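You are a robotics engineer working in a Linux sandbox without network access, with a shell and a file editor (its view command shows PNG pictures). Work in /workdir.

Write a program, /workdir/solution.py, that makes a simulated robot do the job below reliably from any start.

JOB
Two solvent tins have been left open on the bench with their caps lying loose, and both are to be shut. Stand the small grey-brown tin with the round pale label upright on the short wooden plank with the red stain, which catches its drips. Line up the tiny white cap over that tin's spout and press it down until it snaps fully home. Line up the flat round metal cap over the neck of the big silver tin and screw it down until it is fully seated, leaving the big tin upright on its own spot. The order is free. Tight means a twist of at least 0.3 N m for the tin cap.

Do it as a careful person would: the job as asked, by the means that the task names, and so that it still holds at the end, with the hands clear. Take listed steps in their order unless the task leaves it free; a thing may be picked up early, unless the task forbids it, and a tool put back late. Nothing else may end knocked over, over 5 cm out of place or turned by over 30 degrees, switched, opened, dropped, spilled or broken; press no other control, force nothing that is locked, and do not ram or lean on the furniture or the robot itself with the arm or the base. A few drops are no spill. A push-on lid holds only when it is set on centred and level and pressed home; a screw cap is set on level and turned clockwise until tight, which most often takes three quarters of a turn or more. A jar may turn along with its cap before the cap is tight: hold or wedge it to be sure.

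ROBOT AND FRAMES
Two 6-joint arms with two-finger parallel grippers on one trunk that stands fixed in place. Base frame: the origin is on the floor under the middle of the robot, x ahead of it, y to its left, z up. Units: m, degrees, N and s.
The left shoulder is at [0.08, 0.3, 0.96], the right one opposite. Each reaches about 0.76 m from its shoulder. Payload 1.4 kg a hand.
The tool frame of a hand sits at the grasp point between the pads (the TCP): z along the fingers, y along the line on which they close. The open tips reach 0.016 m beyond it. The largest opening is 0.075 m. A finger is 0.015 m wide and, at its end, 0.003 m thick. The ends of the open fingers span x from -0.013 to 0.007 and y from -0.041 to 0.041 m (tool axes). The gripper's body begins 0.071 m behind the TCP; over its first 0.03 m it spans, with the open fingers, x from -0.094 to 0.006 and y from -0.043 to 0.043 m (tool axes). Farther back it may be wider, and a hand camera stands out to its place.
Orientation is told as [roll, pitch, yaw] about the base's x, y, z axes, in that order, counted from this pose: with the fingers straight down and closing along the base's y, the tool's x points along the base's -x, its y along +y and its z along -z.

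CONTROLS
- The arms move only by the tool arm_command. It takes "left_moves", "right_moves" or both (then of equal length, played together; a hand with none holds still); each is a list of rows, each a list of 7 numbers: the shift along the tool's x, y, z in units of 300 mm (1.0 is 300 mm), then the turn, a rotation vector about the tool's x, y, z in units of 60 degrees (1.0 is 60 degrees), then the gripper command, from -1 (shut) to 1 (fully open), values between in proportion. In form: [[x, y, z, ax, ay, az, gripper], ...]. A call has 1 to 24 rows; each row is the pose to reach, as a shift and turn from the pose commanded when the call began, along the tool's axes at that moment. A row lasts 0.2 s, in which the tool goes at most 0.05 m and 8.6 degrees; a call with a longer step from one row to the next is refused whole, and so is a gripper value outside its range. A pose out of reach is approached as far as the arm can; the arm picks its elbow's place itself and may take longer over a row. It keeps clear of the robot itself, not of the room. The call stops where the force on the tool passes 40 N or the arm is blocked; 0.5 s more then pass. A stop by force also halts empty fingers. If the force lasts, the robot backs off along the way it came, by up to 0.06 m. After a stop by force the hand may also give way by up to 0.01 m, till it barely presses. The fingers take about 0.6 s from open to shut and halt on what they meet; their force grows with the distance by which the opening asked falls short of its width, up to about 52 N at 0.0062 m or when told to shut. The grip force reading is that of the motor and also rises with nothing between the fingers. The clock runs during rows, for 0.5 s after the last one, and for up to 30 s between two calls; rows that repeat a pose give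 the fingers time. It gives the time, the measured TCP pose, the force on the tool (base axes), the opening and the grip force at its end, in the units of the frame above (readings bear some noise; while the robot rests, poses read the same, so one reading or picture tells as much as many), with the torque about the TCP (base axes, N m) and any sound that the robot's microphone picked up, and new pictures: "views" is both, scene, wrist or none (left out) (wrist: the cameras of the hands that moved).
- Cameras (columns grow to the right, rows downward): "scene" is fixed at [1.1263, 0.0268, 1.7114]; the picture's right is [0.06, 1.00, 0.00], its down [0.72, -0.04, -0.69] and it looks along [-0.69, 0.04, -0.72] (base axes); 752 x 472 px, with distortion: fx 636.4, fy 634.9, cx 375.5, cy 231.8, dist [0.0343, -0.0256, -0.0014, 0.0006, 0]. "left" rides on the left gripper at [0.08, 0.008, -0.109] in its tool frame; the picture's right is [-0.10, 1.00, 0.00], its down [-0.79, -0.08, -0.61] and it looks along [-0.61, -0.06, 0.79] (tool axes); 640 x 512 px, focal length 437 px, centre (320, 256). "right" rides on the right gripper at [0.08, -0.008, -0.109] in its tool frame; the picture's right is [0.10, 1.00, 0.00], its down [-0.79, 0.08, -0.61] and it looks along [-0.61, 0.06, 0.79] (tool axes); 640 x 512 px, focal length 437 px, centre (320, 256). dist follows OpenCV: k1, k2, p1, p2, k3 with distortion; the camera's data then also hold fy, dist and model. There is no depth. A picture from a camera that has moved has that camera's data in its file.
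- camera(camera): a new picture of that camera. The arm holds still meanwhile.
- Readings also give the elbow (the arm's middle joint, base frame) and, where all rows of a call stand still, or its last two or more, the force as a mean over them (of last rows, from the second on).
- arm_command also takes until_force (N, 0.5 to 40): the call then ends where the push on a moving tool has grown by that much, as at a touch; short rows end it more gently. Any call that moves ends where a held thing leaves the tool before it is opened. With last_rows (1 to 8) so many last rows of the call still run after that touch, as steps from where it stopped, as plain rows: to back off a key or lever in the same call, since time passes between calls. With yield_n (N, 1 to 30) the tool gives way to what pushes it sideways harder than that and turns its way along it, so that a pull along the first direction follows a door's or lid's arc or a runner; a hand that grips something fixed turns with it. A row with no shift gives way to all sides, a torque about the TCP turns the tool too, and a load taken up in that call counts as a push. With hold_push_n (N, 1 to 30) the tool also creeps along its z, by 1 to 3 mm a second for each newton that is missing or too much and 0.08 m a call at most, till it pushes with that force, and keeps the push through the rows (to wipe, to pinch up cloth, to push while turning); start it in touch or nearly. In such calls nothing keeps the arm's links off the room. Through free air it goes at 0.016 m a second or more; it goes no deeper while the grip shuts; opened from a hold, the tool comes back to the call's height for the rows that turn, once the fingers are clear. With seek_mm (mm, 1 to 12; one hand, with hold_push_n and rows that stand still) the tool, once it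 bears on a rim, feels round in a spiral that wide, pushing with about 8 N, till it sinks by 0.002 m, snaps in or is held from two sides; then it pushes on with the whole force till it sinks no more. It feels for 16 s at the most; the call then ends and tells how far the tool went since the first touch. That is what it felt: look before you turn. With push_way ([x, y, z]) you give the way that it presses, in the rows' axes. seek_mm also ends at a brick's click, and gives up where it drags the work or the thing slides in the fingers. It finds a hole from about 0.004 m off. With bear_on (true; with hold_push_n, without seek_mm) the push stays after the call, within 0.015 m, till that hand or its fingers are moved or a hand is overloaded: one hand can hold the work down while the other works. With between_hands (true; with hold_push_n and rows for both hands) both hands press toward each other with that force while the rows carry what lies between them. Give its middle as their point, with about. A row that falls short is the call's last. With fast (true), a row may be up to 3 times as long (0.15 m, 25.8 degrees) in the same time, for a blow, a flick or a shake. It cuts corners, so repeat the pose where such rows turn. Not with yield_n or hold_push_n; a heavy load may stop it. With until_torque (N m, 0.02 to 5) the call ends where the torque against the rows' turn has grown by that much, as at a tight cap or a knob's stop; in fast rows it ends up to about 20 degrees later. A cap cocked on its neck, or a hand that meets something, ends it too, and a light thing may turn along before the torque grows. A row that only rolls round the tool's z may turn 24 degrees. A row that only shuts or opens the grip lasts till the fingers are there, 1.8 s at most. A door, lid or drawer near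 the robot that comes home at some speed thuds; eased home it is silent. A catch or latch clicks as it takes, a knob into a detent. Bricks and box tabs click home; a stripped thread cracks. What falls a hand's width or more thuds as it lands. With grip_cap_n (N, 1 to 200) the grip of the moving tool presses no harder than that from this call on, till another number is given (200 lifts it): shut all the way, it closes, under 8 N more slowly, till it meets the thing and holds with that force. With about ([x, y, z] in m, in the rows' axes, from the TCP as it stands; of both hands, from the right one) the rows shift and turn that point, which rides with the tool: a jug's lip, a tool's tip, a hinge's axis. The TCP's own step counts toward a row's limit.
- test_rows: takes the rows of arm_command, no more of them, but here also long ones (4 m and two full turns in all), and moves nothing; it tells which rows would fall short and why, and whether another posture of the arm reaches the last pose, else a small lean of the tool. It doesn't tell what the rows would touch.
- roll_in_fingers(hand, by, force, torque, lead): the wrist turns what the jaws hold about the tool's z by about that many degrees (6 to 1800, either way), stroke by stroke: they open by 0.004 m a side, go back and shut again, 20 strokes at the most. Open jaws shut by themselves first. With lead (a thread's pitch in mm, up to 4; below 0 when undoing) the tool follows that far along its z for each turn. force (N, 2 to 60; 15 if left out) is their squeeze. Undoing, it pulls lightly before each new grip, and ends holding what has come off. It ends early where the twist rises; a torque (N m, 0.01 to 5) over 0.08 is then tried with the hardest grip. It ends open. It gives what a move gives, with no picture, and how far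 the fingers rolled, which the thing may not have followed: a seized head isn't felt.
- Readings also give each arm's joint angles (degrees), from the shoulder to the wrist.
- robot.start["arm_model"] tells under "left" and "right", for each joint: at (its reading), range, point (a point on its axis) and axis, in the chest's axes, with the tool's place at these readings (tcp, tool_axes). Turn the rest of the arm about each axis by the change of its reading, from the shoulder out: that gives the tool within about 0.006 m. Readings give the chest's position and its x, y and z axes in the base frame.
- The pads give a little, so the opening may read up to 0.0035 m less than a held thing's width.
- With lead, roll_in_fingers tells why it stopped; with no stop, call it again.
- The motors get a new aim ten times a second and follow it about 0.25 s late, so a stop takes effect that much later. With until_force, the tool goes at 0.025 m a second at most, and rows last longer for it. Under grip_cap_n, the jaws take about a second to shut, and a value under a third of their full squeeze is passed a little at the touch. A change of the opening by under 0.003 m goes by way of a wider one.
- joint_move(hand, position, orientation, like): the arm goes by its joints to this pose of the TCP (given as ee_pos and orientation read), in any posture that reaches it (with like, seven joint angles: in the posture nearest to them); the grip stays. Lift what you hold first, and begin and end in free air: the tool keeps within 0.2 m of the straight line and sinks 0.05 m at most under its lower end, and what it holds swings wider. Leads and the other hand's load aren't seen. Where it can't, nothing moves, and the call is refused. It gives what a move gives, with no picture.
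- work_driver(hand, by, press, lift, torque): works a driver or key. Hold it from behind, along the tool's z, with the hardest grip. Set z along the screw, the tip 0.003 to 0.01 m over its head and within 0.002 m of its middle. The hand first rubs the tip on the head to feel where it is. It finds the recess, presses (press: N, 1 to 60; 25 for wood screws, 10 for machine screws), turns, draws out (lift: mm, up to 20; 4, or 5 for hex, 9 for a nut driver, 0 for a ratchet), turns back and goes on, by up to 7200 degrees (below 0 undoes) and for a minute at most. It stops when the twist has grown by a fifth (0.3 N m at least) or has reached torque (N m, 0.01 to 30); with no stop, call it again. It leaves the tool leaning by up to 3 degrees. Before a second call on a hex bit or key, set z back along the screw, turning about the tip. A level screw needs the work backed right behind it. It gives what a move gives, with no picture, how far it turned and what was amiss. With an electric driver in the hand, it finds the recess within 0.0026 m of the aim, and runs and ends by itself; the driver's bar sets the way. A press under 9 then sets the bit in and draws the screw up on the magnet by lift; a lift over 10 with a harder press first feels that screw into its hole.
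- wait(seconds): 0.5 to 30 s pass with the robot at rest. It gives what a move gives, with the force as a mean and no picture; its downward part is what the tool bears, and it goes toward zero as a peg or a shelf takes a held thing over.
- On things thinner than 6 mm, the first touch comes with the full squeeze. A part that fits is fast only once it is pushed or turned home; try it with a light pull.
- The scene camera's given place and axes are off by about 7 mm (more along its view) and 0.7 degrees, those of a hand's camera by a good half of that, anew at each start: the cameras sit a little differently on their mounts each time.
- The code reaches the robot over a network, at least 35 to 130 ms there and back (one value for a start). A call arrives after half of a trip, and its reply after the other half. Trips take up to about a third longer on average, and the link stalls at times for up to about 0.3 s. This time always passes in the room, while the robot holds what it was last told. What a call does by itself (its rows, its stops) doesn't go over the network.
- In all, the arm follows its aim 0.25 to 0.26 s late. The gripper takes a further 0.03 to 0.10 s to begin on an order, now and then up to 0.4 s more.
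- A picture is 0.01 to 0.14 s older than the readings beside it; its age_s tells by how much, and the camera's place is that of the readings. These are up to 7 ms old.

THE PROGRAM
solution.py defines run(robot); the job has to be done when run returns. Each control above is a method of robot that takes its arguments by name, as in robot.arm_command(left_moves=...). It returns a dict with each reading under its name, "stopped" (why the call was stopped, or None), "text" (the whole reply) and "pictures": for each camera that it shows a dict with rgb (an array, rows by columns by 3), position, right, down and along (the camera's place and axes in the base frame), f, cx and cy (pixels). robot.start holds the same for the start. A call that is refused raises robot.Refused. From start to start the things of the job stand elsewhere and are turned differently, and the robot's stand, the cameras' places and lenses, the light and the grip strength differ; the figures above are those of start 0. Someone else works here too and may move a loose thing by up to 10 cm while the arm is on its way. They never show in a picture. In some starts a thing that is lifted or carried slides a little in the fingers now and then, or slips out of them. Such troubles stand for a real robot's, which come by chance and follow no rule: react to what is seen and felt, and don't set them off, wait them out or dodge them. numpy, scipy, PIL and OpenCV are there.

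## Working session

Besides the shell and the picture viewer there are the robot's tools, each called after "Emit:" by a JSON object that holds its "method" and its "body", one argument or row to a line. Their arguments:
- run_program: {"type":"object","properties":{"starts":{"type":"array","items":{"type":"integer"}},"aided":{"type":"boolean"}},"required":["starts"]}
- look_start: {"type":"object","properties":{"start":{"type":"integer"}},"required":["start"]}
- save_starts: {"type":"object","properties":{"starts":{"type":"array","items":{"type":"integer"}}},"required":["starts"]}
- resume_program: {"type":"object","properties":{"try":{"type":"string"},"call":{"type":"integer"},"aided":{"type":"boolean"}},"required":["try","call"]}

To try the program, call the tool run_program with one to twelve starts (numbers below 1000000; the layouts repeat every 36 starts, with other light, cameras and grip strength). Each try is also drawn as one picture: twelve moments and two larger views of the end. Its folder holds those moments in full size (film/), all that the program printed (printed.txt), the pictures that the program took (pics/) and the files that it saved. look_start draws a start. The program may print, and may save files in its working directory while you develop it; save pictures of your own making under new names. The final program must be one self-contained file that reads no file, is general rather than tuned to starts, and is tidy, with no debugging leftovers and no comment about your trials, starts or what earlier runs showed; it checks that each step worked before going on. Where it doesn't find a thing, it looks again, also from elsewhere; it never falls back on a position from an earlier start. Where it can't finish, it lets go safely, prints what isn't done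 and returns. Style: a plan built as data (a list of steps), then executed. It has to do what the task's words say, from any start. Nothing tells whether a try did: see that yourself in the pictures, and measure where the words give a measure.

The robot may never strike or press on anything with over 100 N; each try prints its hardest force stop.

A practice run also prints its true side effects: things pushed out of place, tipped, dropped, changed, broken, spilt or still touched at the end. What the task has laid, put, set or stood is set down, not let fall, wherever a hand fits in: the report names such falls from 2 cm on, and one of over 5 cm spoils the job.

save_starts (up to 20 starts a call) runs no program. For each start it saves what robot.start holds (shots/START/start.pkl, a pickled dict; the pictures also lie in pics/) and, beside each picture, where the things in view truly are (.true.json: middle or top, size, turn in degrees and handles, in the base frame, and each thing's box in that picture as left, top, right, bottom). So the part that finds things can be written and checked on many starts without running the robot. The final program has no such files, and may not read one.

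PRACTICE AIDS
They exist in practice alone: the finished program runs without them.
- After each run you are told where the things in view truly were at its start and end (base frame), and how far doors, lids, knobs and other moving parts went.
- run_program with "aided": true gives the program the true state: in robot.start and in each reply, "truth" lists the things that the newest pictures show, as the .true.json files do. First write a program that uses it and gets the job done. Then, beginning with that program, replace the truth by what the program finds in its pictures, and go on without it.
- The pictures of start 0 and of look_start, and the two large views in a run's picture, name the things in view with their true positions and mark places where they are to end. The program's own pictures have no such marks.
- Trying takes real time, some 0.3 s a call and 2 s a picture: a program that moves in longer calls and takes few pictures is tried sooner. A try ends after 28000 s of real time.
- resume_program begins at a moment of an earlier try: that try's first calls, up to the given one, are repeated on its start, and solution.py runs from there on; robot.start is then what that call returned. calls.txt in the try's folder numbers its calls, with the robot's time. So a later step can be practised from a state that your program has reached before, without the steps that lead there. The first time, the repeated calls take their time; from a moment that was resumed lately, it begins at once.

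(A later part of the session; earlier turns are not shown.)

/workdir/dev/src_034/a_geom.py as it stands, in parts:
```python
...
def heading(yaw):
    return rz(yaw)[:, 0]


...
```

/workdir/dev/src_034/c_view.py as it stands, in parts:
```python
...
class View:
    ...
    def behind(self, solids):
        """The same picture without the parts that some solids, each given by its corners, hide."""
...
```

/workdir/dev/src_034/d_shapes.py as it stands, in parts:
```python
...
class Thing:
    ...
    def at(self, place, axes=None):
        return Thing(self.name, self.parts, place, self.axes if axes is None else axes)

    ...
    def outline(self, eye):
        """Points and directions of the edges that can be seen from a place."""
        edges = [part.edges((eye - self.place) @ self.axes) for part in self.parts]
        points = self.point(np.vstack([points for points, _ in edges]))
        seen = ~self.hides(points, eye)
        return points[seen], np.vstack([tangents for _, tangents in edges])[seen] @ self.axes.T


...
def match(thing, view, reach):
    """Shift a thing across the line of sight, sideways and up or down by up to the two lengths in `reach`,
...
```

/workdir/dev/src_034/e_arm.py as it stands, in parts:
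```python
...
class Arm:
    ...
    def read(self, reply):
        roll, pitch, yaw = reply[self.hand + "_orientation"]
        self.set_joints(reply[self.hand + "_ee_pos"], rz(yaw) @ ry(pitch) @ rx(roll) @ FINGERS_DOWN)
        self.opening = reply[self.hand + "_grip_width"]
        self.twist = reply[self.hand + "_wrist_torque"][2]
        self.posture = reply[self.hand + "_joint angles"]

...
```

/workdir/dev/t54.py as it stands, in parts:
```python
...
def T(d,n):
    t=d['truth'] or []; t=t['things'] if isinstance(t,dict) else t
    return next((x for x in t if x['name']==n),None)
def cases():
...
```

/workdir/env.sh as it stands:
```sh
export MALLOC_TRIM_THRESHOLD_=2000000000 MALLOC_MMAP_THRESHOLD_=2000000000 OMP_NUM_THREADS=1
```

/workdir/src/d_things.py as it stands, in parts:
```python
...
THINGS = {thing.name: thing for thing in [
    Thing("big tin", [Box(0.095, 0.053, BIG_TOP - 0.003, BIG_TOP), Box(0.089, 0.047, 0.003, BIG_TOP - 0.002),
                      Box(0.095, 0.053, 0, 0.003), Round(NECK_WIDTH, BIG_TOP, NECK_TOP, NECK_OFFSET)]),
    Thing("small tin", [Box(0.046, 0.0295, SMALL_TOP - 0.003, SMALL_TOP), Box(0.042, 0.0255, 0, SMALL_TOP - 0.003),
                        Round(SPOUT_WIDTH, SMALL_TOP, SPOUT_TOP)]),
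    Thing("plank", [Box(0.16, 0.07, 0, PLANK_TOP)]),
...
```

```bash
cd /workdir && cat src/g_grip.py src/h_steps.py
```

```text
# ---------------------------------------------------------------- taking hold and letting go

Grip = namedtuple("Grip", "width opening force")
GRIPS = {"white cap": Grip(0.013, 0.04, 25), "metal cap": Grip(0.031, 0.055, 60), "neck": Grip(NECK_WIDTH, 0.05, 60),
         "small tin": Grip(0.046, WIDEST, 60), "big tin": Grip(0.052, WIDEST, 40)}
LIFT = 0.02
CAP_PINCH = {"white cap": 0.005, "metal cap": 0.0035}  # height of the fingertips over a cap's foot


def pinch(point, yaw, pitch):
    """The tool pose with the fingertips as low as a point and the pads on the upright line through it."""
    axes = aim(yaw, pitch)
    return point - np.r_[(axes @ PAD)[:2], (axes @ TIP)[2]], axes


def moved(pose, by):
    return pose[0] + by, pose[1]


def tipped(pose, degrees):
    """A pose with the fingers pointing further down, turned about the line on which the pads close."""
    axes = pose[1] @ ry(degrees)
    return pose[0] + (pose[1] - axes) @ PAD, axes


def yaw_of(pose):
    return bearing(pose[1][:, 1]) - 90


def standoff(room, pose):
    """Where a hand stands before it moves in on a pose: above it at the bench, else behind it."""
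    low = pose[0][2] < room.bench + 0.045
    return moved(pose, (0.045 if low else 0.008) * UP - (0.025 if low else 0.055) * heading(yaw_of(pose)))


def owner(part):
    return "big tin" if part == "neck" else part


def can_take(room, arm, pose, part, near=(), spare=4, lift=LIFT):
    opening, name = GRIPS[part].opening, owner(part)
    return (room.allows(arm, pose, opening, (name, *near), spare=spare) and margin(arm.joints_for(moved(pose, lift * UP))) > 0
            and room.allows(arm, standoff(room, pose), opening, (name,), spare=spare - 2))


def move_in(room, arm, part, pose):
    """Bring the open fingers round a thing, looking on the way whether it is still there."""
    name = owner(part)
    arm.open_to(GRIPS[part].opening)
    room.travel(arm, [standoff(room, pose)])
    pose = moved(pose, room.confirm(arm, name, room.things[name].place[2] < room.bench + 0.05))
    away = standoff(room, pose)[0] - pose[0]
    arm.line(pose[0] + (0.02 * UP if away[2] > 0.02 else 0.55 * away), speed=0.4)
    pose = moved(pose, room.confirm(arm, name, strict=False))
    arm.line(*pose, speed=0.2)
    arm.settle()


def grasp(arm, name):
    arm.shut(GRIPS[name].force)
    if abs((arm.opening + 0.001) / GRIPS[name].width - 1) > 0.05 + 0.0015 / GRIPS[name].width:
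        raise Trouble(f"the fingers missed the {name}")


def pick_up(room, arm, name, pose):
    move_in(room, arm, name, pose)
    grasp(arm, name)
    thing, (place, axes) = room.things.pop(name), arm.pose()
    arm.hold(thing.at(thing.place - axes[:, 1] * (axes[:, 1] @ (thing.place - place))))
    arm.taken_at = arm.goal
    arm.shift(LIFT * UP, 0.25)


def release(room, arm, opening):
    """Open the fingers and draw them back."""
    arm.open_to(opening)
    arm.line(standoff(room, arm.goal)[0], speed=0.25, free=False)


def hover(room, arm, pose):
    """Carry a thing to above a pose, high enough for one that has slid down in the fingers."""
    poses = [moved(pose, share * LIFT * UP) for share in (2, 1.5, 1)]
    room.travel(arm, [pose for pose in poses if room.allows(arm, pose, near=["bench", "plank"], gap=0, spare=0)])
    arm.settle(0.002, 0.003)


def put_down(room, arm, height):
    """Lower the hand to a height and let go. If its load stands sooner, the hand no longer follows, and stays there."""
    name, pose = arm.held.name, (np.r_[arm.goal[0][:2], height], arm.goal[1])
    with suppress(Trouble):
        while arm.goal[0][2] > height - 0.002 and arm.pose()[0][2] < arm.goal[0][2] + 0.009:
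            arm.shift(-min(0.005, arm.goal[0][2] - height + 0.003) * UP, 0.1, free=False)
    room.things[name], arm.held = arm.carried(pose), None
    arm.line(np.r_[pose[0][:2], arm.pose()[0][2] - 0.002], speed=0.1, free=False)
    release(room, arm, GRIPS[name].opening)


def let_go(room):
    """After trouble: draw the empty hands back, then set down what the other one carries, if possible where it was."""
    for arm in room.arms:
        if arm.opening < 0.004:
            arm.held = None
        if arm.held is None and not resting(arm):
            with suppress(Trouble):
                arm.follow([arm.goal], free=False)
                release(room, arm, arm.opening + 0.025)
    for arm in room.arms:
        if arm.held is not None:
            for move in (partial(arm.shift, LIFT * UP, 0.25, free=False), partial(room.rest, [room.other(arm)]),
                         partial(hover, room, arm, arm.taken_at), partial(put_down, room, arm, arm.taken_at[0][2])):
                with suppress(Trouble):
                    move()


# ---------------------------------------------------------------- setting a cap on

HOVER = 0.003  # from a cap's foot to the mouth while they are lined up
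TRAVEL = {"white cap": 0.0115, "metal cap": 0.006}  # how far a cap slips freely over its mouth
SWINGING_JOINTS = np.array([True, False, False, False, True, False])
YAWS = (0, 10, -10, 20, -20, 30, -30)


def on_tin(job, name):
    """Whether a cap sits over its tin's mouth."""
    if name not in job.things or TIN_OF[name] not in job.things:
        return False
    miss = job.things[name].place - mouth_of(job.things[TIN_OF[name]]).place
    return np.hypot(*miss[:2]) < 0.005 and -0.017 < miss[2] < -0.003


def cap_grip(job, name):
    """A hand and a pose that take a cap from where it lies and hold it level over its tin, or None."""
    point, top = job.things[name].place + CAP_PINCH[name] * UP, mouth_of(job.things[TIN_OF[name]]).place
    for pitch in range(40, 80, 3):
        for arm in sorted(job.arms, key=lambda arm: np.linalg.norm(top - arm_root(arm.hand))):
            farthest = top + 0.018 * UP + 0.005 * heading(outward(arm, top))
            if job.allows(arm, pinch(farthest, outward(arm, top), pitch), 0.03, (TIN_OF[name],)):
                for yaw in YAWS:
                    pose = pinch(point, outward(arm, point) + yaw, pitch)
                    if can_take(job, arm, pose, name, ["bench", "plank"]):
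                        return arm, pose
    return None


def move_cap_aside(job, name):
    """Lay a cap next to the bench's edge, well clear of the tins, where a hand can take it at any pitch."""
    cap, tin = job.things[name], job.things[TIN_OF[name]]
    point = cap.place + CAP_PINCH[name] * UP
    others = [thing for thing in job.things.values() if thing is not cap]
    spots = [np.array([job.edge + 0.045, tin.place[1] + aside, job.bench])
             for aside in np.outer(np.arange(0.13, 0.3, 0.03), [1, -1]).ravel() * np.sign(tin.place[1])]
    for spot, pitch, arm, yaw in product(spots, range(35, 75, 4), job.arms, YAWS):
        start = pinch(point, outward(arm, point) + yaw, pitch)
        end = pinch(spot + CAP_PINCH[name] * UP, outward(arm, spot), pitch)
        if (all(thing.depth(spot + 0.005 * UP) < -0.05 for thing in others) and np.linalg.norm(spot - cap.place) > 0.04
                and all(can_take(job, arm, pose, name, ["bench", "plank", tin.name]) for pose in (start, end))):
            pick_up(job, arm, name, start)
            hover(job, arm, end)
            return put_down(job, arm, end[0][2])
    raise Trouble(f"no hand can take the {name}")


def cap_offset(job, arm):
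    """From the top of the mouth to the foot of the held cap, as the two hands' cameras see it."""
    own, other = arm.look(), job.other(arm).look()
    cap = arm.carried()
    tin = job.things[TIN_OF[cap.name]]
    caps = [match(cap.at(cap.place - 0.002 * UP), own.whole(), (0.002, 0.005))]
    caps.append(match(caps[0], job.unhidden(other, loads=False), (0.003, 0.0015)))
    views = [job.unhidden(view) for view in (own, other)]
    tops = [match(Thing(tin.name, [tin.parts[0], tin.parts[-1]], tin.place, tin.axes), view, (0.003, 0.002)) for view in views]
    for name, fits in (cap.name, caps), (tin.name, tops):
        if np.mean([fit.support for fit in fits]) < 0.25:
            raise Trouble(f"the {name} is not where it should be")
    ways = np.array([across_sight(view, cap.place) for view in views])

    def combined(shifts):
        return np.linalg.lstsq(np.vstack(ways), np.einsum("vij,vj->vi", ways, shifts).ravel(), rcond=None)[0]

    job.things[tin.name] = tin.at(tin.place + 0.5 * combined([top.place - tin.place for top in tops]) * [1, 1, 0])
    return combined([seen.place - match(mouth_of(top), view, (0.001, 0.001)).place for seen, top, view in zip(caps, tops, views)])


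def line_up(arm, offset, share):
    """Take a share of an offset out, always coming down on the new place from the same side. The joints that swing
    the arm stick and slip, so a small sideways shift is made by rolling the hand."""
    place, axes = arm.goal
    shift, sideways, keep = share * (HOVER * UP - offset), axes[:, 1], NO_JOINTS
    roll = -(shift @ sideways) / (arm.held.place[0] + TCP_FROM_WRIST[0])
    if abs(np.arcsin(sideways[2])) + abs(roll) < 0.045:
        rolled, keep = turn(-roll * axes[:, 2]) @ axes, SWINGING_JOINTS
        place, axes = place + (rolled - axes) @ TCP_FROM_WRIST, rolled
        shift = shift - sideways * (shift @ sideways)
    else:
        level = aim(yaw_of(arm.goal), np.degrees(np.arccos(-axes[2, 2])))
        place, axes = place + (axes - level) @ arm.held.place, level
    arm.line(place + shift + 0.005 * UP + 0.003 * heading(yaw_of(arm.goal)), axes, 0.15, keep=keep)
    arm.line(place + shift, speed=0.08, keep=SWINGING_JOINTS)


def set_cap_on(job, name):
    """Take a cap, line it up over its tin's mouth and lower it until it has sunk over the mouth."""
    arm, pose = cap_grip(job, name)
    pick_up(job, arm, name, pose)
    top = mouth_of(job.things[TIN_OF[name]]).place
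    axes = rz(outward(arm, top) - yaw_of(pose)) @ pose[1]
    job.travel(arm, [(top + 0.015 * UP - axes @ arm.held.place, axes)])
    job.watch(job.other(arm), top, axes[:, 1])
    job.confirm(job.other(arm), TIN_OF[name])
    offset = cap_offset(job, arm)
    for attempt in range(20):
        line_up(arm, offset, 0.7 if attempt else 1.0)
        offset = cap_offset(job, arm)
        if np.hypot(*offset[:2]) > min(0.0007 + 0.00005 * attempt, 0.0012):
            continue
        touch = arm.pose()[0][2] - offset[2]
        arm.shift(-(offset[2] + TRAVEL[name] + 0.003) * UP, 0.07, free=False, keep=SWINGING_JOINTS)
        if arm.pose()[0][2] < touch - 0.57 * TRAVEL[name]:
            arm.held, job.things[name] = None, seated(name, job.things[TIN_OF[name]])
            return arm
        arm.shift((HOVER + TRAVEL[name] + 0.003) * UP, 0.15, keep=SWINGING_JOINTS)
        offset = cap_offset(job, arm)
    raise Trouble(f"the {name} does not go over the mouth")


def leave_on_tin(job, arm, name):
    """Stop pressing and let go of a cap on its tin."""
    arm.follow([arm.goal], free=False)
    release(job, arm, GRIPS[name].opening)


def cap_poses(job, arm, name, pitch, yaws):
    """Those of some yaws at which a hand can work on a cap that sits on its tin, each with its pose."""
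    point = job.things[name].place + CAP_PINCH[name] * UP
    poses = {yaw: pinch(point, outward(arm, point) + yaw, pitch) for yaw in yaws}
    return {yaw: pose for yaw, pose in poses.items() if can_take(job, arm, pose, name, [TIN_OF[name]])}


def snap_white_cap(job):
    name = "white cap"
    if on_tin(job, name):
        choices = [(arm, pose) for pitch in range(35, 85, 5) for arm in job.arms
                   for pose in cap_poses(job, arm, name, pitch, [0]).values()]
        if not choices:
            raise Trouble("no hand reaches the white cap")
        arm, pose = choices[0]
        move_in(job, arm, name, pose)
        grasp(arm, name)
    else:
        arm = set_cap_on(job, name)
    job.rig.sounds.clear()
    for force in range(5, 26, 4):
        arm.press(force)
        if job.snapped:
            break
        job.snapped = any("snap" in sound or "click" in sound for sound in job.rig.sounds)
    leave_on_tin(job, arm, name)
    if not job.snapped:
        raise Trouble("the white cap did not snap")


def set_metal_cap_on(job):
    arm = set_cap_on(job, "metal cap")
    arm.follow([arm.goal], force=3, keep=SWINGING_JOINTS)
    leave_on_tin(job, arm, "metal cap")


# ---------------------------------------------------------------- the small tin and the plank

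def tin_on_plank(job):
    if "small tin" not in job.things or "plank" not in job.things:
        return False
    plank = job.things["plank"]
    return (np.abs((job.things["small tin"].place - plank.point([0, 0, PLANK_TOP])) @ plank.axes) < [0.03, 0.012, 0.006]).all()


def poses_on_plank(job, arm, pose, foot, reserve=0):
    """Poses that stand a tin, whose foot is at `foot` while the hand is in `pose`, on the middle of the plank,
    with reach in reserve to tip the hand by some degrees."""
    middle = job.things["plank"].point([0, 0, PLANK_TOP])
    for yaw in YAWS:
        swing = rz(outward(arm, middle) + yaw - yaw_of(pose))
        there = middle + swing @ (pose[0] - foot), swing @ pose[1]
        if margin(arm.joints_for(tipped(moved(there, 2 * LIFT * UP), reserve))) > 0 and all(
                job.allows(arm, moved(there, up * UP), WIDEST, ["plank", "small tin"]) for up in (0, LIFT)):
            yield there


def choose_tin_grip(job):
    tin = job.things["small tin"]
    for skew_by, height, reserve, pitch, arm in product((0, 10, 20), (0.06, 0.08, 0.097), (14, 7, 0), range(45, 95, 5), job.arms):
        off = wrap(bearing(tin.axes[:, 1]) - outward(arm, tin.place), 180)
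        yaw = outward(arm, tin.place) + off - np.clip(off, -skew_by, skew_by)
        pose = pinch(tin.place + height * UP + 0.005 * heading(yaw), yaw, pitch)
        if (can_take(job, arm, pose, "small tin") and job.allows(arm, moved(pose, LIFT * UP), WIDEST, ["small tin", "white cap"])
                and next(poses_on_plank(job, arm, pose, tin.place, reserve), None)):
            return arm, pose
    raise Trouble("no hand can take the small tin to the plank")


def swing_in_fingers(job, arm):
    """By how many degrees the foot of the held tin has swung outward, as the other hand's camera sees it."""
    view = job.unhidden(job.other(arm).look(), loads=False)
    guesses = {swing: arm.carried(moved(tipped(arm.pose(), -swing), -0.015 * UP)) for swing in range(-20, 21, 2)}
    return max(guesses, key=lambda swing: match(guesses[swing], view, (0.006, 0.02)).support)


def hang_upright(job, arm):
    """A tin that slides in the fingers may swing as well: tip the hand to make up for that, as far as it reaches."""
    for _ in range(3):
        swing = swing_in_fingers(job, arm)
        tips = [by for by in np.linspace(swing, 0, 6)
                if abs(by) > 3 and job.allows(arm, tipped(arm.goal, by), near=["plank"], spare=-1)]
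        if not tips:
            return
        arm.hold(arm.carried(tipped(arm.pose(), -tips[0])))
        arm.line(*tipped(arm.goal, tips[0]), speed=0.2)


def stand_tin_on_plank(job):
    arm, pose = choose_tin_grip(job)
    capped, helper = on_tin(job, "white cap"), job.other(arm)
    pick_up(job, arm, "small tin", pose)
    if capped:
        del job.things["white cap"]
    pose = next(poses_on_plank(job, arm, arm.goal, arm.goal[0] + arm.goal[1] @ arm.held.place), None)
    if pose is None:
        raise Trouble("the plank is out of reach")
    hover(job, arm, pose)
    job.watch(helper, job.things["plank"].place + 0.05 * UP, pose[1][:, 1])
    job.confirm(helper, "plank")
    hang_upright(job, arm)
    put_down(job, arm, pose[0][2])
    if capped:
        job.things["white cap"] = seated("white cap", job.things["small tin"])


# ---------------------------------------------------------------- the big tin

# Twists as the wrist reads them, about 0.1 N m of its own friction included: one to reach, and one to keep up
# while the fingers slip on the cap.
TIGHT, FIRM = 0.52, 0.44
LEAST_TURN = 120  # degrees; a cap that resists sooner sits askew
TIN_WEIGHT = 5.0  # taken off the bench while the big tin is slid
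FOOT_LAG = 0.004  # by which its foot then trails the hand
# Degrees to spare at the joints of the arm that holds the tin, and yaws between which the other one is free to turn.
Leeway = namedtuple("Leeway", "spare yaws")
AMPLE, FAIR, BARE = Leeway(18, (50, -5)), Leeway(7, (45, 2)), Leeway(1, (41, 9))


def hands_for_screwing(job):
    """The arm nearer to the big tin, which turns the cap, and the other one, which holds the tin."""
    return sorted(job.arms, key=lambda arm: np.linalg.norm(job.things["big tin"].place - arm_root(arm.hand)))


def holding_pose(job, leeway):
    """A pose in which the one hand pinches the end of the big tin and leaves the other room to turn the cap, or None."""
    tin = job.things["big tin"]
    then = job.supposing(seated("metal cap", tin))
    arm, holder = hands_for_screwing(then)
    for skew_by, height, pitch, end in product((0, 10), (0.125, 0.11), (60, 70, 78, 85), (-1, 1)):
        off = wrap(bearing(-end * tin.axes[:, 0]) - outward(holder, tin.place))
        yaw = outward(holder, tin.place) + off - np.clip(off, -skew_by, skew_by)
        holder.goal, holder.opening = pinch(tin.point([0.024 * end, 0, height]), yaw, pitch), GRIPS["big tin"].width
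        if can_take(then, holder, holder.goal, "big tin", spare=leeway.spare, lift=0) and any(
                len(cap_poses(then, arm, "metal cap", slope, leeway.yaws)) == 2 for slope in range(45, 90, 5)):
            return holder.goal
    return None


def slide_poses(job, arm, part, there):
    """The first and last pose of a hand that slides the big tin by its neck or cap, or None."""
    tin = job.things["big tin"]
    local = [NECK_OFFSET, 0, BIG_TOP + (0.0035 if part == "neck" else 0.005)]
    swing = wrap(bearing(there.axes[:, 0]) - bearing(tin.axes[:, 0]))
    for pitch, yaw in product(range(45, 90, 5), YAWS):
        yaw += outward(arm, tin.place)
        start, end = pinch(tin.point(local), yaw, pitch), pinch(there.point(local), yaw + swing, pitch)
        if margin(arm.joints_for(end)) > 7 and can_take(job, arm, start, part, ["big tin"], 7):
            return start, end
    return None


def take_big_tin(job, arm, part, pose):
    """Grip the big tin. Where it stands when it is first gripped is its own spot."""
    move_in(job, arm, part, pose)
    job.spot = job.spot or job.things["big tin"]
    grasp(arm, part)


def slide_big_tin(job, there):
    """Slide the big tin along the bench by its neck or cap, with most of its weight in the hand."""
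    arm, part = hands_for_screwing(job)[0], "metal cap" if on_tin(job, "metal cap") else "neck"
    poses = slide_poses(job, arm, part, there)
    if poses is None or part == "metal cap" and not job.tight:
        raise Trouble("the big tin cannot be slid there")
    start, end = poses[0], moved(poses[1], FOOT_LAG * unit((there.place - job.things["big tin"].place) * [1, 1, 0]))
    take_big_tin(job, arm, part, start)
    arm.follow([moved(start, 0.002 * UP)], force=-TIN_WEIGHT)
    arm.line(*moved(end, 0.002 * UP), speed=0.15, force=-TIN_WEIGHT)
    arm.shift((end[0] - arm.pose()[0]) * [1, 1, 0], 0.1, force=-TIN_WEIGHT)
    arm.follow([(np.r_[arm.pose()[0][:2], end[0][2]], end[1])], free=False)
    job.things["big tin"] = there
    if part == "metal cap":
        job.things[part] = seated(part, there)
    release(job, arm, GRIPS[part].opening)


def way_is_free(job, there):
    """Whether the big tin passes the other things as it slides to a place."""
    tin = job.things["big tin"]
    others = [thing for thing in job.things.values() if thing is not tin and thing.place[2] < job.bench + 0.1]
    rim = np.array([[x, y, 0.005] for x in np.linspace(-0.048, 0.048, 7) for y in (-0.027, 0, 0.027)])
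    way = np.vstack([tin.at(*pose).point(rim) for pose in straight((tin.place, tin.axes), (there.place, there.axes), 0.3)])
    return way[-len(rim):, 0].min() > job.edge + 0.03 and all(thing.depth(way).max() < -0.012 for thing in others)


def big_tin_in_reach(job):
    return job.tight or "big tin" in job.things and bool(holding_pose(job, BARE if on_tin(job, "metal cap") else FAIR))


def bring_big_tin_near(job):
    tin, side = job.things["big tin"], SIDE[hands_for_screwing(job)[1].hand]
    moves = [] if on_tin(job, "metal cap") else product(np.arange(0, 0.11, 0.015), np.arange(0, 0.13, 0.015), (0, 12, 22))
    for back, over, swing in sorted(moves, key=lambda move: np.hypot(*move[:2]) + 0.001 * move[2]):
        there = tin.at(tin.place + [-back, side * over, 0], rz(side * swing) @ tin.axes)
        then = job.supposing(there)
        if way_is_free(job, there) and holding_pose(then, AMPLE) and cap_grip(then, "metal cap"):
            return slide_big_tin(job, there)
    return move_cap_aside(job, "metal cap")


def choose_stroke(job, arm):
    """The pitch and the first and last yaw of a wide clockwise stroke on the metal cap."""
    strokes = []
    for pitch in range(40, 90, 5):
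        yaws = cap_poses(job, arm, "metal cap", pitch, range(-45, 50, 5))
        for first in yaws:
            last = next(yaw for yaw in range(first, -60, -5) if yaw - 5 not in yaws)
            strokes.append((first - last - 0.8 * pitch, pitch, first, last))
    if not strokes or max(strokes)[2] - max(strokes)[3] < 20:
        raise Trouble(f"the {arm.hand} hand has no room to turn the metal cap")
    return max(strokes)[1:]


def resists(twists):
    return np.mean(twists[-3:]) >= TIGHT or np.mean(twists[-15:]) >= FIRM


def screw(job, arm):
    """Turn the metal cap clockwise, stroke by stroke, until it keeps resisting with the twist that is asked."""
    name = "metal cap"
    pitch, first, last = choose_stroke(job, arm)

    def pose(yaw):
        point = job.things[name].place + CAP_PINCH[name] * UP
        return pinch(point, outward(arm, point) + yaw, pitch)

    move_in(job, arm, name, pose(first))
    twists = [0.0] * 15
    for _ in range(int(720 / (first - last))):
        grasp(arm, name)
        yaw = first
        while yaw > last and not resists(twists):
            step = min(10 if twists[-1] < TIGHT / 2 else 3, yaw - last)
            yaw, job.turned = yaw - step, job.turned + step
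            arm.line(*pose(yaw), speed=0.6, force=4)
            twists.append(arm.twist)
        arm.follow([arm.goal], free=False)
        if resists(twists):
            return release(job, arm, GRIPS[name].opening)
        arm.open_to(GRIPS[name].opening)
        arm.follow([pose(back) for back in np.linspace(last, first, 16)], 0.9)
        job.confirm(arm, name, strict=False)
        arm.line(*pose(first))
    raise Trouble("the metal cap turns without getting tight")


def tighten_metal_cap(job):
    arm, holder = hands_for_screwing(job)
    take_big_tin(job, holder, "big tin", holding_pose(job, AMPLE) or holding_pose(job, FAIR) or holding_pose(job, BARE))
    screw(job, arm)
    if job.turned < LEAST_TURN:
        raise Trouble("the metal cap binds before it is seated")
    job.tight = True
    release(job, holder, WIDEST)


def tin_on_its_spot(job):
    if "big tin" not in job.things:
        return False
    tin = job.things["big tin"]
    spot = job.spot or tin
    return np.linalg.norm(tin.place - spot.place) < 0.012 and abs(wrap(bearing(tin.axes[:, 0]) - bearing(spot.axes[:, 0]))) < 10


def return_big_tin(job):
    slide_big_tin(job, job.spot)
```

```bash
cd /workdir && cat dev/t54.py dev/t59.py; cat src/d_shapes.py src/d_things.py
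```

```text
exec(open('/workdir/dev/lib.py').read())
import re
def T(d,n):
    t=d['truth'] or []; t=t['things'] if isinstance(t,dict) else t
    return next((x for x in t if x['name']==n),None)
def cases():
  for run in sorted(glob.glob('/workdir/runs/0[234][0-9]_*')):
    if not os.path.exists(run+'/log.txt') or int(run.split('/')[-1][:3])<28: continue
    L=open(run+'/log.txt').read()
    for m in re.finditer(r'watch.*\n.* match . (\d+) plank',L):
        f=glob.glob(f'{run}/v{int(m[1]):03d}_*')[0]; d=pickle.load(open(f,'rb')); t=T(d,'naphtha tin'); p=T(d,'finish test plank')
        if t is None: continue
        v=vload(d); h='left' if v.hand=='right' else 'right'; (pl,ax),op,held=d['arms'][h]
        tin=THINGS['small tin'].at(pl+ax@held[1],ax@held[2]); side=np.sign((v.eye-pl)@ax[:,1])
        yield run.split('/')[-1],d,v,v.behind([pl+part@ax.T for part in finger_parts(op,side)]),tin,pl,ax,t
def hanging(tin,view,place,axes):
    pad,hinge=place+axes@PAD,axes[:,1]
    swings=[turn(np.radians(angle)*hinge) for angle in range(-21,22,3)]
    guesses=[tin.at(pad+swing@(tin.place-pad-0.015*UP),swing@tin.axes) for swing in swings]
    fits=[match(g,view,(0.006,0.02)) for g in guesses]
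    best=best_of(fits)
    return fit_pose(best,[view],[[*np.cross(UP,hinge),0,0,0],[*UP,0,0,0],[0,0,0,*(10*hinge)]],(3,2,2),0.003),fits
if __name__=='__main__':
  for name,d,v0,v,tin,pl,ax,t in cases():
    t0=time.time(); s,fits=hanging(tin,v,pl,ax); out=heading(yaw_of((pl,ax)))
    bench=d['things']['plank'][1][2]
    ask=np.degrees(np.arccos(abs(unit((v.eye-pl)*[1,1,0])@ax[:,1])))
    print(name[4:].replace('start',''),f"ask{ask:.0f} true tilt {t.get('tilt')} slid {1000*(tin.place[2]-bench-(t['centre'][2]-.0622-.9)):.0f} | seen {-np.degrees(np.arcsin(s.axes[:,2]@out)):.1f} {1000*(tin.place[2]-s.place[2]):.0f} s{s.support:.2f} best{max(f.support for f in fits):.2f} med{np.median([f.support for f in fits]):.2f}",flush=True)
exec(open('/workdir/dev/t54.py').read().split("if __name__")[0])
ims=[]
for name,d,v0,v,tin,pl,ax,t in cases():
    p=THINGS['plank'].at(*d['things']['plank'][1:]); v=v.behind([tin.outline(v.eye)[0]]); s=match(p,v,(.004,.0025))
    if s.support<.53:
        im=v.rgb[:,:,::-1].copy(); x=v.project(s.outline(v.eye)[0])[0]
        for a,ok in zip(x,v.clear(x)): cv2.circle(im,np.int32(a),2,(0,255,0) if ok else (0,0,255),-1)
        ims.append(cv2.resize(im[::-1,::-1],(520,416))); print(name,round(s.support,2))
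tile(ims[:6],3)


# ---------------------------------------------------------------- shapes

class Box:
    def __init__(self, length, width, bottom, top):
        self.top, self.middle = top, np.array([0, 0, (bottom + top) / 2])
        self.half = np.array([length, width, top - bottom]) / 2
        samples = [(np.roll([run, a, b], axis), np.eye(3)[axis]) for axis in range(3) for a in (-1, 1) for b in (-1, 1)
                   for run in np.linspace(-0.85, 0.85, min(int(self.half[axis] / 0.004), 12))]
        self.points = self.middle + self.half * np.array([point for point, _ in samples])
        self.tangents = np.array([tangent for _, tangent in samples])

    def depth(self, points):
        """How far points lie inside."""
        return (self.half - np.abs(points - self.middle)).min(-1)

    def edges(self, eye):
        return self.points, self.tangents


class Round:
    def __init__(self, diameter, bottom, top, offset=0.0):
        self.top, self.middle = top, np.array([offset, 0, (bottom + top) / 2])
        self.radius, self.half_height = diameter / 2, (top - bottom) / 2

    def depth(self, points):
        local = points - self.middle
        return np.minimum(self.radius - np.hypot(local[..., 0], local[..., 1]), self.half_height - np.abs(local[..., 2]))

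    def edges(self, eye):
        to_eye = eye - self.middle
        graze = np.arccos(self.radius / max(np.hypot(*to_eye[:2]), self.radius))
        angles = np.radians(bearing(to_eye)) + np.r_[np.tile(np.arange(0.5, 20) * np.pi / 10, 2), np.repeat([-graze, graze], 6)]
        heights = np.r_[np.repeat([-1, 1], 20), np.tile(np.linspace(-0.7, 0.7, 6), 2)]
        points = np.c_[self.radius * np.cos(angles), self.radius * np.sin(angles), self.half_height * heights]
        tangents = np.c_[-np.sin(angles), np.cos(angles), 0 * angles]
        tangents[40:] = UP
        return self.middle + points, tangents


class Thing:
    """Solid parts, placed by the middle of their foot and three axes."""

    def __init__(self, name, parts, place=np.zeros(3), axes=np.eye(3)):
        self.name, self.parts, self.place, self.axes = name, parts, np.array(place, float), axes
        self.support = 0.0  # the share of its outline that the pictures bear out

    def at(self, place, axes=None):
        return Thing(self.name, self.parts, place, self.axes if axes is None else axes)

    def point(self, local):
        return self.place + np.asarray(local) @ self.axes.T

    def depth(self, points):
        local = (points - self.place) @ self.axes
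        return np.max([part.depth(local) for part in self.parts], axis=0)

    def hides(self, points, eye, steps=0.0007 * 2.0 ** np.arange(8)):
        return (self.depth(points[:, None] + unit(eye - points)[:, None] * steps[:, None]) > 0.0001).any(1)

    def outline(self, eye):
        """Points and directions of the edges that can be seen from a place."""
        edges = [part.edges((eye - self.place) @ self.axes) for part in self.parts]
        points = self.point(np.vstack([points for points, _ in edges]))
        seen = ~self.hides(points, eye)
        return points[seen], np.vstack([tangents for _, tangents in edges])[seen] @ self.axes.T


def edge_table(view, points, tangents, reach):
    """For edge points in clear view: the points, their shift in pixels for a metre of movement,
    and how much the picture looks like an edge at each pixel across them."""
    pixels, depth = view.project(points)
    clear = view.clear(pixels) & (depth > 0.05)
    points, pixels, depth = points[clear], pixels[clear], depth[clear]
    if not len(points):
        return points, points, np.zeros((0, 2 * reach + 1))
    along = unit(view.project(points + 0.001 * tangents[clear])[0] - pixels)
    across = along[:, ::-1] * [1, -1]
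    grid = np.float32(pixels[:, None] + across[:, None] * np.arange(-reach, reach + 1)[:, None])
    slope = cv2.remap(view.slopes(), grid, None, cv2.INTER_LINEAR).reshape(len(points), -1, 2, 3)
    square = [(np.einsum("nk,nmkc->nmc", way, slope) ** 2).sum(-1) for way in (across, along)]
    rate = np.c_[across * view.f, -((pixels - view.centre) * across).sum(1)] / depth[:, None] @ view.axes.T
    return points, rate, np.sqrt(np.maximum(square[0] - 2 * square[1], 0))


def fit_pose(thing, views, freedom, reaches=(6, 4, 2, 2), spread=None):
    """Move a thing so that its outline lies on the edges in the pictures.
    `freedom` has a row for each way it may move: a shift, then a turn about its foot."""
    freedom = np.asarray(freedom, float)
    gone = np.zeros(len(freedom))
    prior = np.diag(np.broadcast_to(0.02 if spread is None else spread, len(freedom)) ** -2.0)
    for reach in reaches:
        rates, tables = [], []
        for view in views:
            points, rate, table = edge_table(view, *thing.outline(view.eye), reach + 1)
            rates.append(np.c_[rate, np.cross(points - thing.place, rate)] @ freedom.T)
            tables.append(table)
        rate, table = np.vstack(rates), np.vstack(tables)
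        before, middle, after = table[:, :-2], table[:, 1:-1], table[:, 2:]
        offsets = np.arange(-reach, reach + 1) + np.clip((after - before) / (2 * (2 * middle - before - after) + 1e-6), -1, 1)
        strength = (middle >= before) * (middle > after) * middle ** 2 / (middle ** 2 + 12 ** 2)
        change = np.zeros(len(freedom))
        for width in np.geomspace(reach, reach / 2.5, 6):
            miss = offsets - (rate @ change)[:, None]
            weight = strength * np.exp(-0.5 * (miss / width) ** 2)
            weight /= weight.sum(1, keepdims=True) + 0.3
            normal = (rate * weight.sum(1)[:, None]).T @ rate + prior
            change = np.linalg.solve(normal, rate.T @ (weight * offsets).sum(1) - prior @ gone)
        gone += change
        move = change @ freedom
        thing = thing.at(thing.place + move[:3], turn(move[3:]) @ thing.axes)
    thing.support = float(weight.sum() / max(len(weight), 20))
    return thing


def across_sight(view, point):
    """The level and the upright direction across the line of sight to a point."""
    sight = unit(point - view.eye)
    level = unit(np.cross(UP, sight))
    return np.array([level, np.cross(sight, level)])


def match(thing, view, reach):
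    """Shift a thing across the line of sight, sideways and up or down by up to the two lengths in `reach`,
    to where its outline suits a picture best."""
    points, tangents = thing.outline(view.eye)
    pixels, depths = view.project(points)
    shown = view.shows(pixels) & (depths > 0.05)
    if shown.sum() < 10:
        return thing.at(thing.place)
    points, tangents, pixels = points[shown], tangents[shown], pixels[shown]
    along = unit(view.project(points + 0.001 * tangents)[0] - pixels)
    centre, ways = points.mean(0), across_sight(view, points.mean(0))
    middle, depth = view.project(centre)
    steps = [np.linspace(-far, far, 2 * int(far * view.f / depth + 1) + 1) for far in reach]
    shifts = np.stack(np.meshgrid(*steps), -1).reshape(-1, 2) @ ways
    grid = np.float32(pixels[:, None] + view.project(centre + shifts)[0] - middle)
    slope = cv2.remap(view.slopes(), grid, None, cv2.INTER_LINEAR).reshape(len(points), -1, 2, 3)
    square = [(np.einsum("nk,nmkc->nmc", way, slope) ** 2).sum(-1) for way in (along[:, ::-1] * [1, -1], along)]
    strength, clear = np.maximum(square[0] - 2 * square[1], 0), view.clear(grid)
    score = (clear * strength / (strength + square[1] + 8 ** 2)).sum(0) / np.maximum(clear.sum(0), 16)
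    best = np.argmax(score * (1 - 0.15 * ((shifts @ ways.T / reach) ** 2).sum(1)))
    found = fit_pose(thing.at(thing.place + shifts[best]), [view], np.c_[ways, np.zeros((2, 3))], (2, 2), 0.001)
    found.support = float(score[best])
    return found


# ---------------------------------------------------------------- the things of the job

# Each tin's own x runs along its broad side; the big tin's neck lies toward +x.
BIG_TOP, NECK_TOP, NECK_OFFSET, NECK_WIDTH = 0.1755, 0.186, 0.025, 0.0255
SMALL_TOP, SPOUT_TOP, SPOUT_WIDTH = 0.1115, 0.1245, 0.008
PLANK_TOP = 0.02
THINGS = {thing.name: thing for thing in [
    Thing("big tin", [Box(0.095, 0.053, BIG_TOP - 0.003, BIG_TOP), Box(0.089, 0.047, 0.003, BIG_TOP - 0.002),
                      Box(0.095, 0.053, 0, 0.003), Round(NECK_WIDTH, BIG_TOP, NECK_TOP, NECK_OFFSET)]),
    Thing("small tin", [Box(0.046, 0.0295, SMALL_TOP - 0.003, SMALL_TOP), Box(0.042, 0.0255, 0, SMALL_TOP - 0.003),
                        Round(SPOUT_WIDTH, SMALL_TOP, SPOUT_TOP)]),
    Thing("plank", [Box(0.16, 0.07, 0, PLANK_TOP)]),
    Thing("metal cap", [Round(0.031, 0.0005, 0.0113)]),
    Thing("white cap", [Round(0.013, 0.0004, 0.0158)])]}
WEIGHT = {"small tin": 1.4, "white cap": 0.0, "metal cap": 0.0}  # N, as far as the arm gives way under it
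TIN_OF = {"white cap": "small tin", "metal cap": "big tin"}
SEAT_HEIGHT = {"white cap": 0.0005, "metal cap": 0.003}  # of a cap's foot over its tin's top
SLIDE = np.eye(6)[[0, 1, 2]]
SLIDE_AND_SPIN = np.vstack([SLIDE, [0, 0, 0, 0, 0, 10]])
CELL = 0.0015
WORK_REGION = ((0.34, 0.88), (-0.5, 0.58))


def from_above(view, height, region):
    """A picture redrawn on a level plane, with x along its rows, and the cells that it covers."""
    (x0, x1), (y0, y1) = region
    size = int((x1 - x0) / CELL), int((y1 - y0) / CELL)
    lens = np.array([[view.f, 0, view.centre[0]], [0, view.f, view.centre[1]], [0, 0, 1]])
    warp = lens @ view.axes.T @ np.c_[[CELL, 0, 0], [0, CELL, 0], [x0, y0, height] - view.eye]
    plan = cv2.warpPerspective(cv2.GaussianBlur(view.rgb, (0, 0), 0.7), warp, size,
                               flags=cv2.WARP_INVERSE_MAP | cv2.INTER_LINEAR)
    seen = cv2.erode(cv2.warpPerspective(view.free, warp, size, flags=cv2.WARP_INVERSE_MAP), np.ones((5, 5)))
    ahead = np.add.outer(warp[2, 1] * np.arange(size[1]), warp[2, 0] * np.arange(size[0])) + warp[2, 2] > 0.05
    return plan, seen * (ahead & (view.eye[2] > height + 0.04))


def edge_plan(views, height, region):
    """Seen from above, the directions of the edges that all pictures agree on at one height."""
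    total, count = np.float32(0), np.float32(1)
    for view in views:
        plan, seen = from_above(view, height, region)
        dx, dy = (cv2.Scharr(plan, cv2.CV_32F, k, 1 - k, scale=1 / 32) for k in (1, 0))
        xx, yy, xy = (cv2.transform(square, np.ones((1, 3))) for square in (dx * dx, dy * dy, dx * dy))
        total = total + cv2.merge([xx - yy, 2 * xy]) * (seen / (xx + yy + 8 ** 2))[..., None]
        count = count + seen
    return total / count[..., None]


def bench_edge(views, height):
    """The x of the bench's front edge: where the dark floor ends in the pictures taken farthest out."""
    region, steps, count = ((0.25, 0.70), (-0.5, 0.5)), 0, 40
    for view in sorted(views, key=lambda view: -view.eye[0])[:len(views) // 3]:
        plan, seen = from_above(view, height, region)
        light, seen = np.log(plan[..., 0] + 20.0), seen[:, 8:] * seen[:, :-8]
        steps = steps + (np.clip(light[:, 8:] - light[:, :-8], -0.5, 0.5) * seen).sum(0)
        count = count + seen.sum(0)
    first = np.argmax(steps / count)
    line = edge_plan(views, height, region)[..., 0].mean(0)
    return region[0][0] + CELL * (first + np.argmax(line[first:first + 18]))


def top_outline(part, yaw):
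    """The rim of a part's top face as pairs of an edge direction and the points that have it."""
    if isinstance(part, Round):
        return [(angle, part.radius * np.array([heading(angle), -heading(angle)])) for angle in range(0, 180, 15)]
    ends = np.array([[side, run, 0] for side in (-1, 1) for run in np.linspace(-0.9, 0.9, 10)])
    return [(yaw, ends * part.half @ rz(yaw).T), (yaw + 90, ends[:, [1, 0, 2]] * part.half @ rz(yaw).T)]


def candidates(thing, views, foot, region, count):
    """The places where the top face of a thing standing at the height `foot` matches best."""
    part, pad = thing.parts[0], 64
    plan = cv2.GaussianBlur(edge_plan(views, foot + part.top, region), (0, 0), 0.7)
    rows, columns = plan.shape[:2]
    plan = cv2.copyMakeBorder(plan, pad, pad, pad, pad, cv2.BORDER_CONSTANT)
    best, best_yaw = np.full((rows, columns), -1, np.float32), np.zeros((rows, columns))
    for yaw in [0] if isinstance(part, Round) else np.arange(0, 180, 180 / int(part.half[0] / 0.002 + 10)):
        outline, score = top_outline(part, yaw), np.zeros((rows, columns), np.float32)
        for angle, points in outline:
            layer = cv2.transform(plan, heading(2 * angle)[None, :2] / len(outline) / len(points))
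            for column, row in np.int32(np.round(points[:, :2] / CELL)) + pad:
                score += layer[row:row + rows, column:column + columns]
        best_yaw[score > best] = yaw
        best = np.maximum(best, score)
    found = []
    for _ in range(count):
        _, score, _, (column, row) = cv2.minMaxLoc(best)
        found.append(thing.at([region[0][0] + column * CELL, region[1][0] + row * CELL, foot], rz(best_yaw[row, column])))
        found[-1].score = score
        cv2.circle(best, (column, row), 8, -1, -1)
    return found


def best_of(fits):
    return max(fits, key=lambda fit: fit.support)


def refit(thing, views):
    return fit_pose(thing, views, SLIDE if isinstance(thing.parts[0], Round) else SLIDE_AND_SPIN, spread=0.005)


def locate(name, views, foot, region):
    """The best fit of a thing standing at the height `foot` within a region."""
    return best_of(refit(guess, views) for guess in candidates(THINGS[name], views, foot, region, 4))


def around(thing, reach):
    return [(middle - reach, middle + reach) for middle in thing.place[:2]]


def mouth_of(tin):
    """A tin's neck or spout as a thing of its own, placed by the middle of its top."""
    part = tin.parts[-1]
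    return Thing("mouth", [Round(2 * part.radius, -2 * part.half_height, 0)],
                 tin.point([part.middle[0], 0, part.top]), tin.axes)


def seated(name, tin):
    """A cap where it sits on its tin."""
    return THINGS[name].at(tin.point([tin.parts[-1].middle[0], 0, tin.parts[0].top + SEAT_HEIGHT[name]]))


def top_fits(name, tin, views):
    """A cap as it sits on its tin, and the bare mouth, each fitted to the pictures."""
    return [fit_pose(part, views, SLIDE, (4, 2, 2), 0.003) for part in (seated(name, tin), mouth_of(tin))]


def find_cap(loose, tin, views):
    """Unless a cap is plainly seen elsewhere, it is on its tin if it suits the pictures better than the bare mouth."""
    capped, bare = top_fits(loose.name, tin, views)
    if loose.support < 0.56 and capped.support > bare.support:
        return capped
    return loose if loose.support > 0.48 else THINGS[loose.name]


def find_things(views, bench, expected):
    """Each thing that the pictures show, by its name. It is looked for everywhere, and closely where it is expected."""
    found = {name: locate(name, views, bench, WORK_REGION) for name in THINGS}
    for name, thing in expected.items():
        found[name] = best_of([found[name], refit(thing, views)])
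    for name in "small tin", *TIN_OF:
        found[name] = best_of([found[name], locate(name, views, bench + PLANK_TOP, around(found["plank"], 0.09))])
    either_way = [found["big tin"].at(found["big tin"].place, rz(yaw) @ found["big tin"].axes) for yaw in (0, 180)]
    tin = max(either_way, key=lambda tin: best_of(top_fits("metal cap", tin, views)).support)
    found["big tin"] = fit_pose(tin, views, SLIDE_AND_SPIN, (3, 2))
    for name, tin_name in TIN_OF.items():
        found[name] = find_cap(found[name], found[tin_name], views)
    return {name: thing for name, thing in found.items() if thing.support > 0.3}
```

```bash
cd /workdir && . env.sh && cat > dev/t60.py <<'EOF'
exec(open('/workdir/dev/t54.py').read().split("if __name__")[0])
rng=np.random.default_rng(0)
good=[];bad=[]
for name,d,v0,v,tin,pl,ax,t in cases():
    p=THINGS['plank'].at(*d['things']['plank'][1:]); v=v.behind([tin.outline(v.eye)[0]])
    tr=T(d,'finish test plank')
    if tr is not None and np.linalg.norm(np.array(tr['centre'][:2])-p.place[:2])>0.025: print('moved',name, round(match(p,v,(.004,.0025)).support,2)); continue
    good.append(match(p,v,(.004,.0025)).support)
    for k in range(12):
        a=rng.uniform(0,360); r=rng.uniform(.03,.1)
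        q=p.at(p.place+r*heading(a))
        loc=(r*heading(a))@p.axes
        bad.append((match(q,v,(.004,.0025)).support,abs(loc[0]),abs(loc[1])))
good=np.array(good);bad=np.array(bad)
print(len(good),np.sort(good)[:14].round(2))
for th in .5,.45,.42,.4,.35:
    m=bad[:,0]>=th
    print(th,(good<th).mean().round(3),m.mean().round(3),'harmful',(m&((bad[:,1]>.055)|(bad[:,2]>.02))).mean().round(3))
EOF
python3 dev/t60.py
```

```text
82 [0.43 0.45 0.45 0.47 0.47 0.53 0.54 0.54 0.55 0.55 0.56 0.58 0.6  0.6 ]
0.5 0.061 0.019 harmful 0.013
0.45 0.024 0.03 harmful 0.02
0.42 0.0 0.039 harmful 0.026
0.4 0.0 0.049 harmful 0.036
0.35 0.0 0.087 harmful 0.063
```

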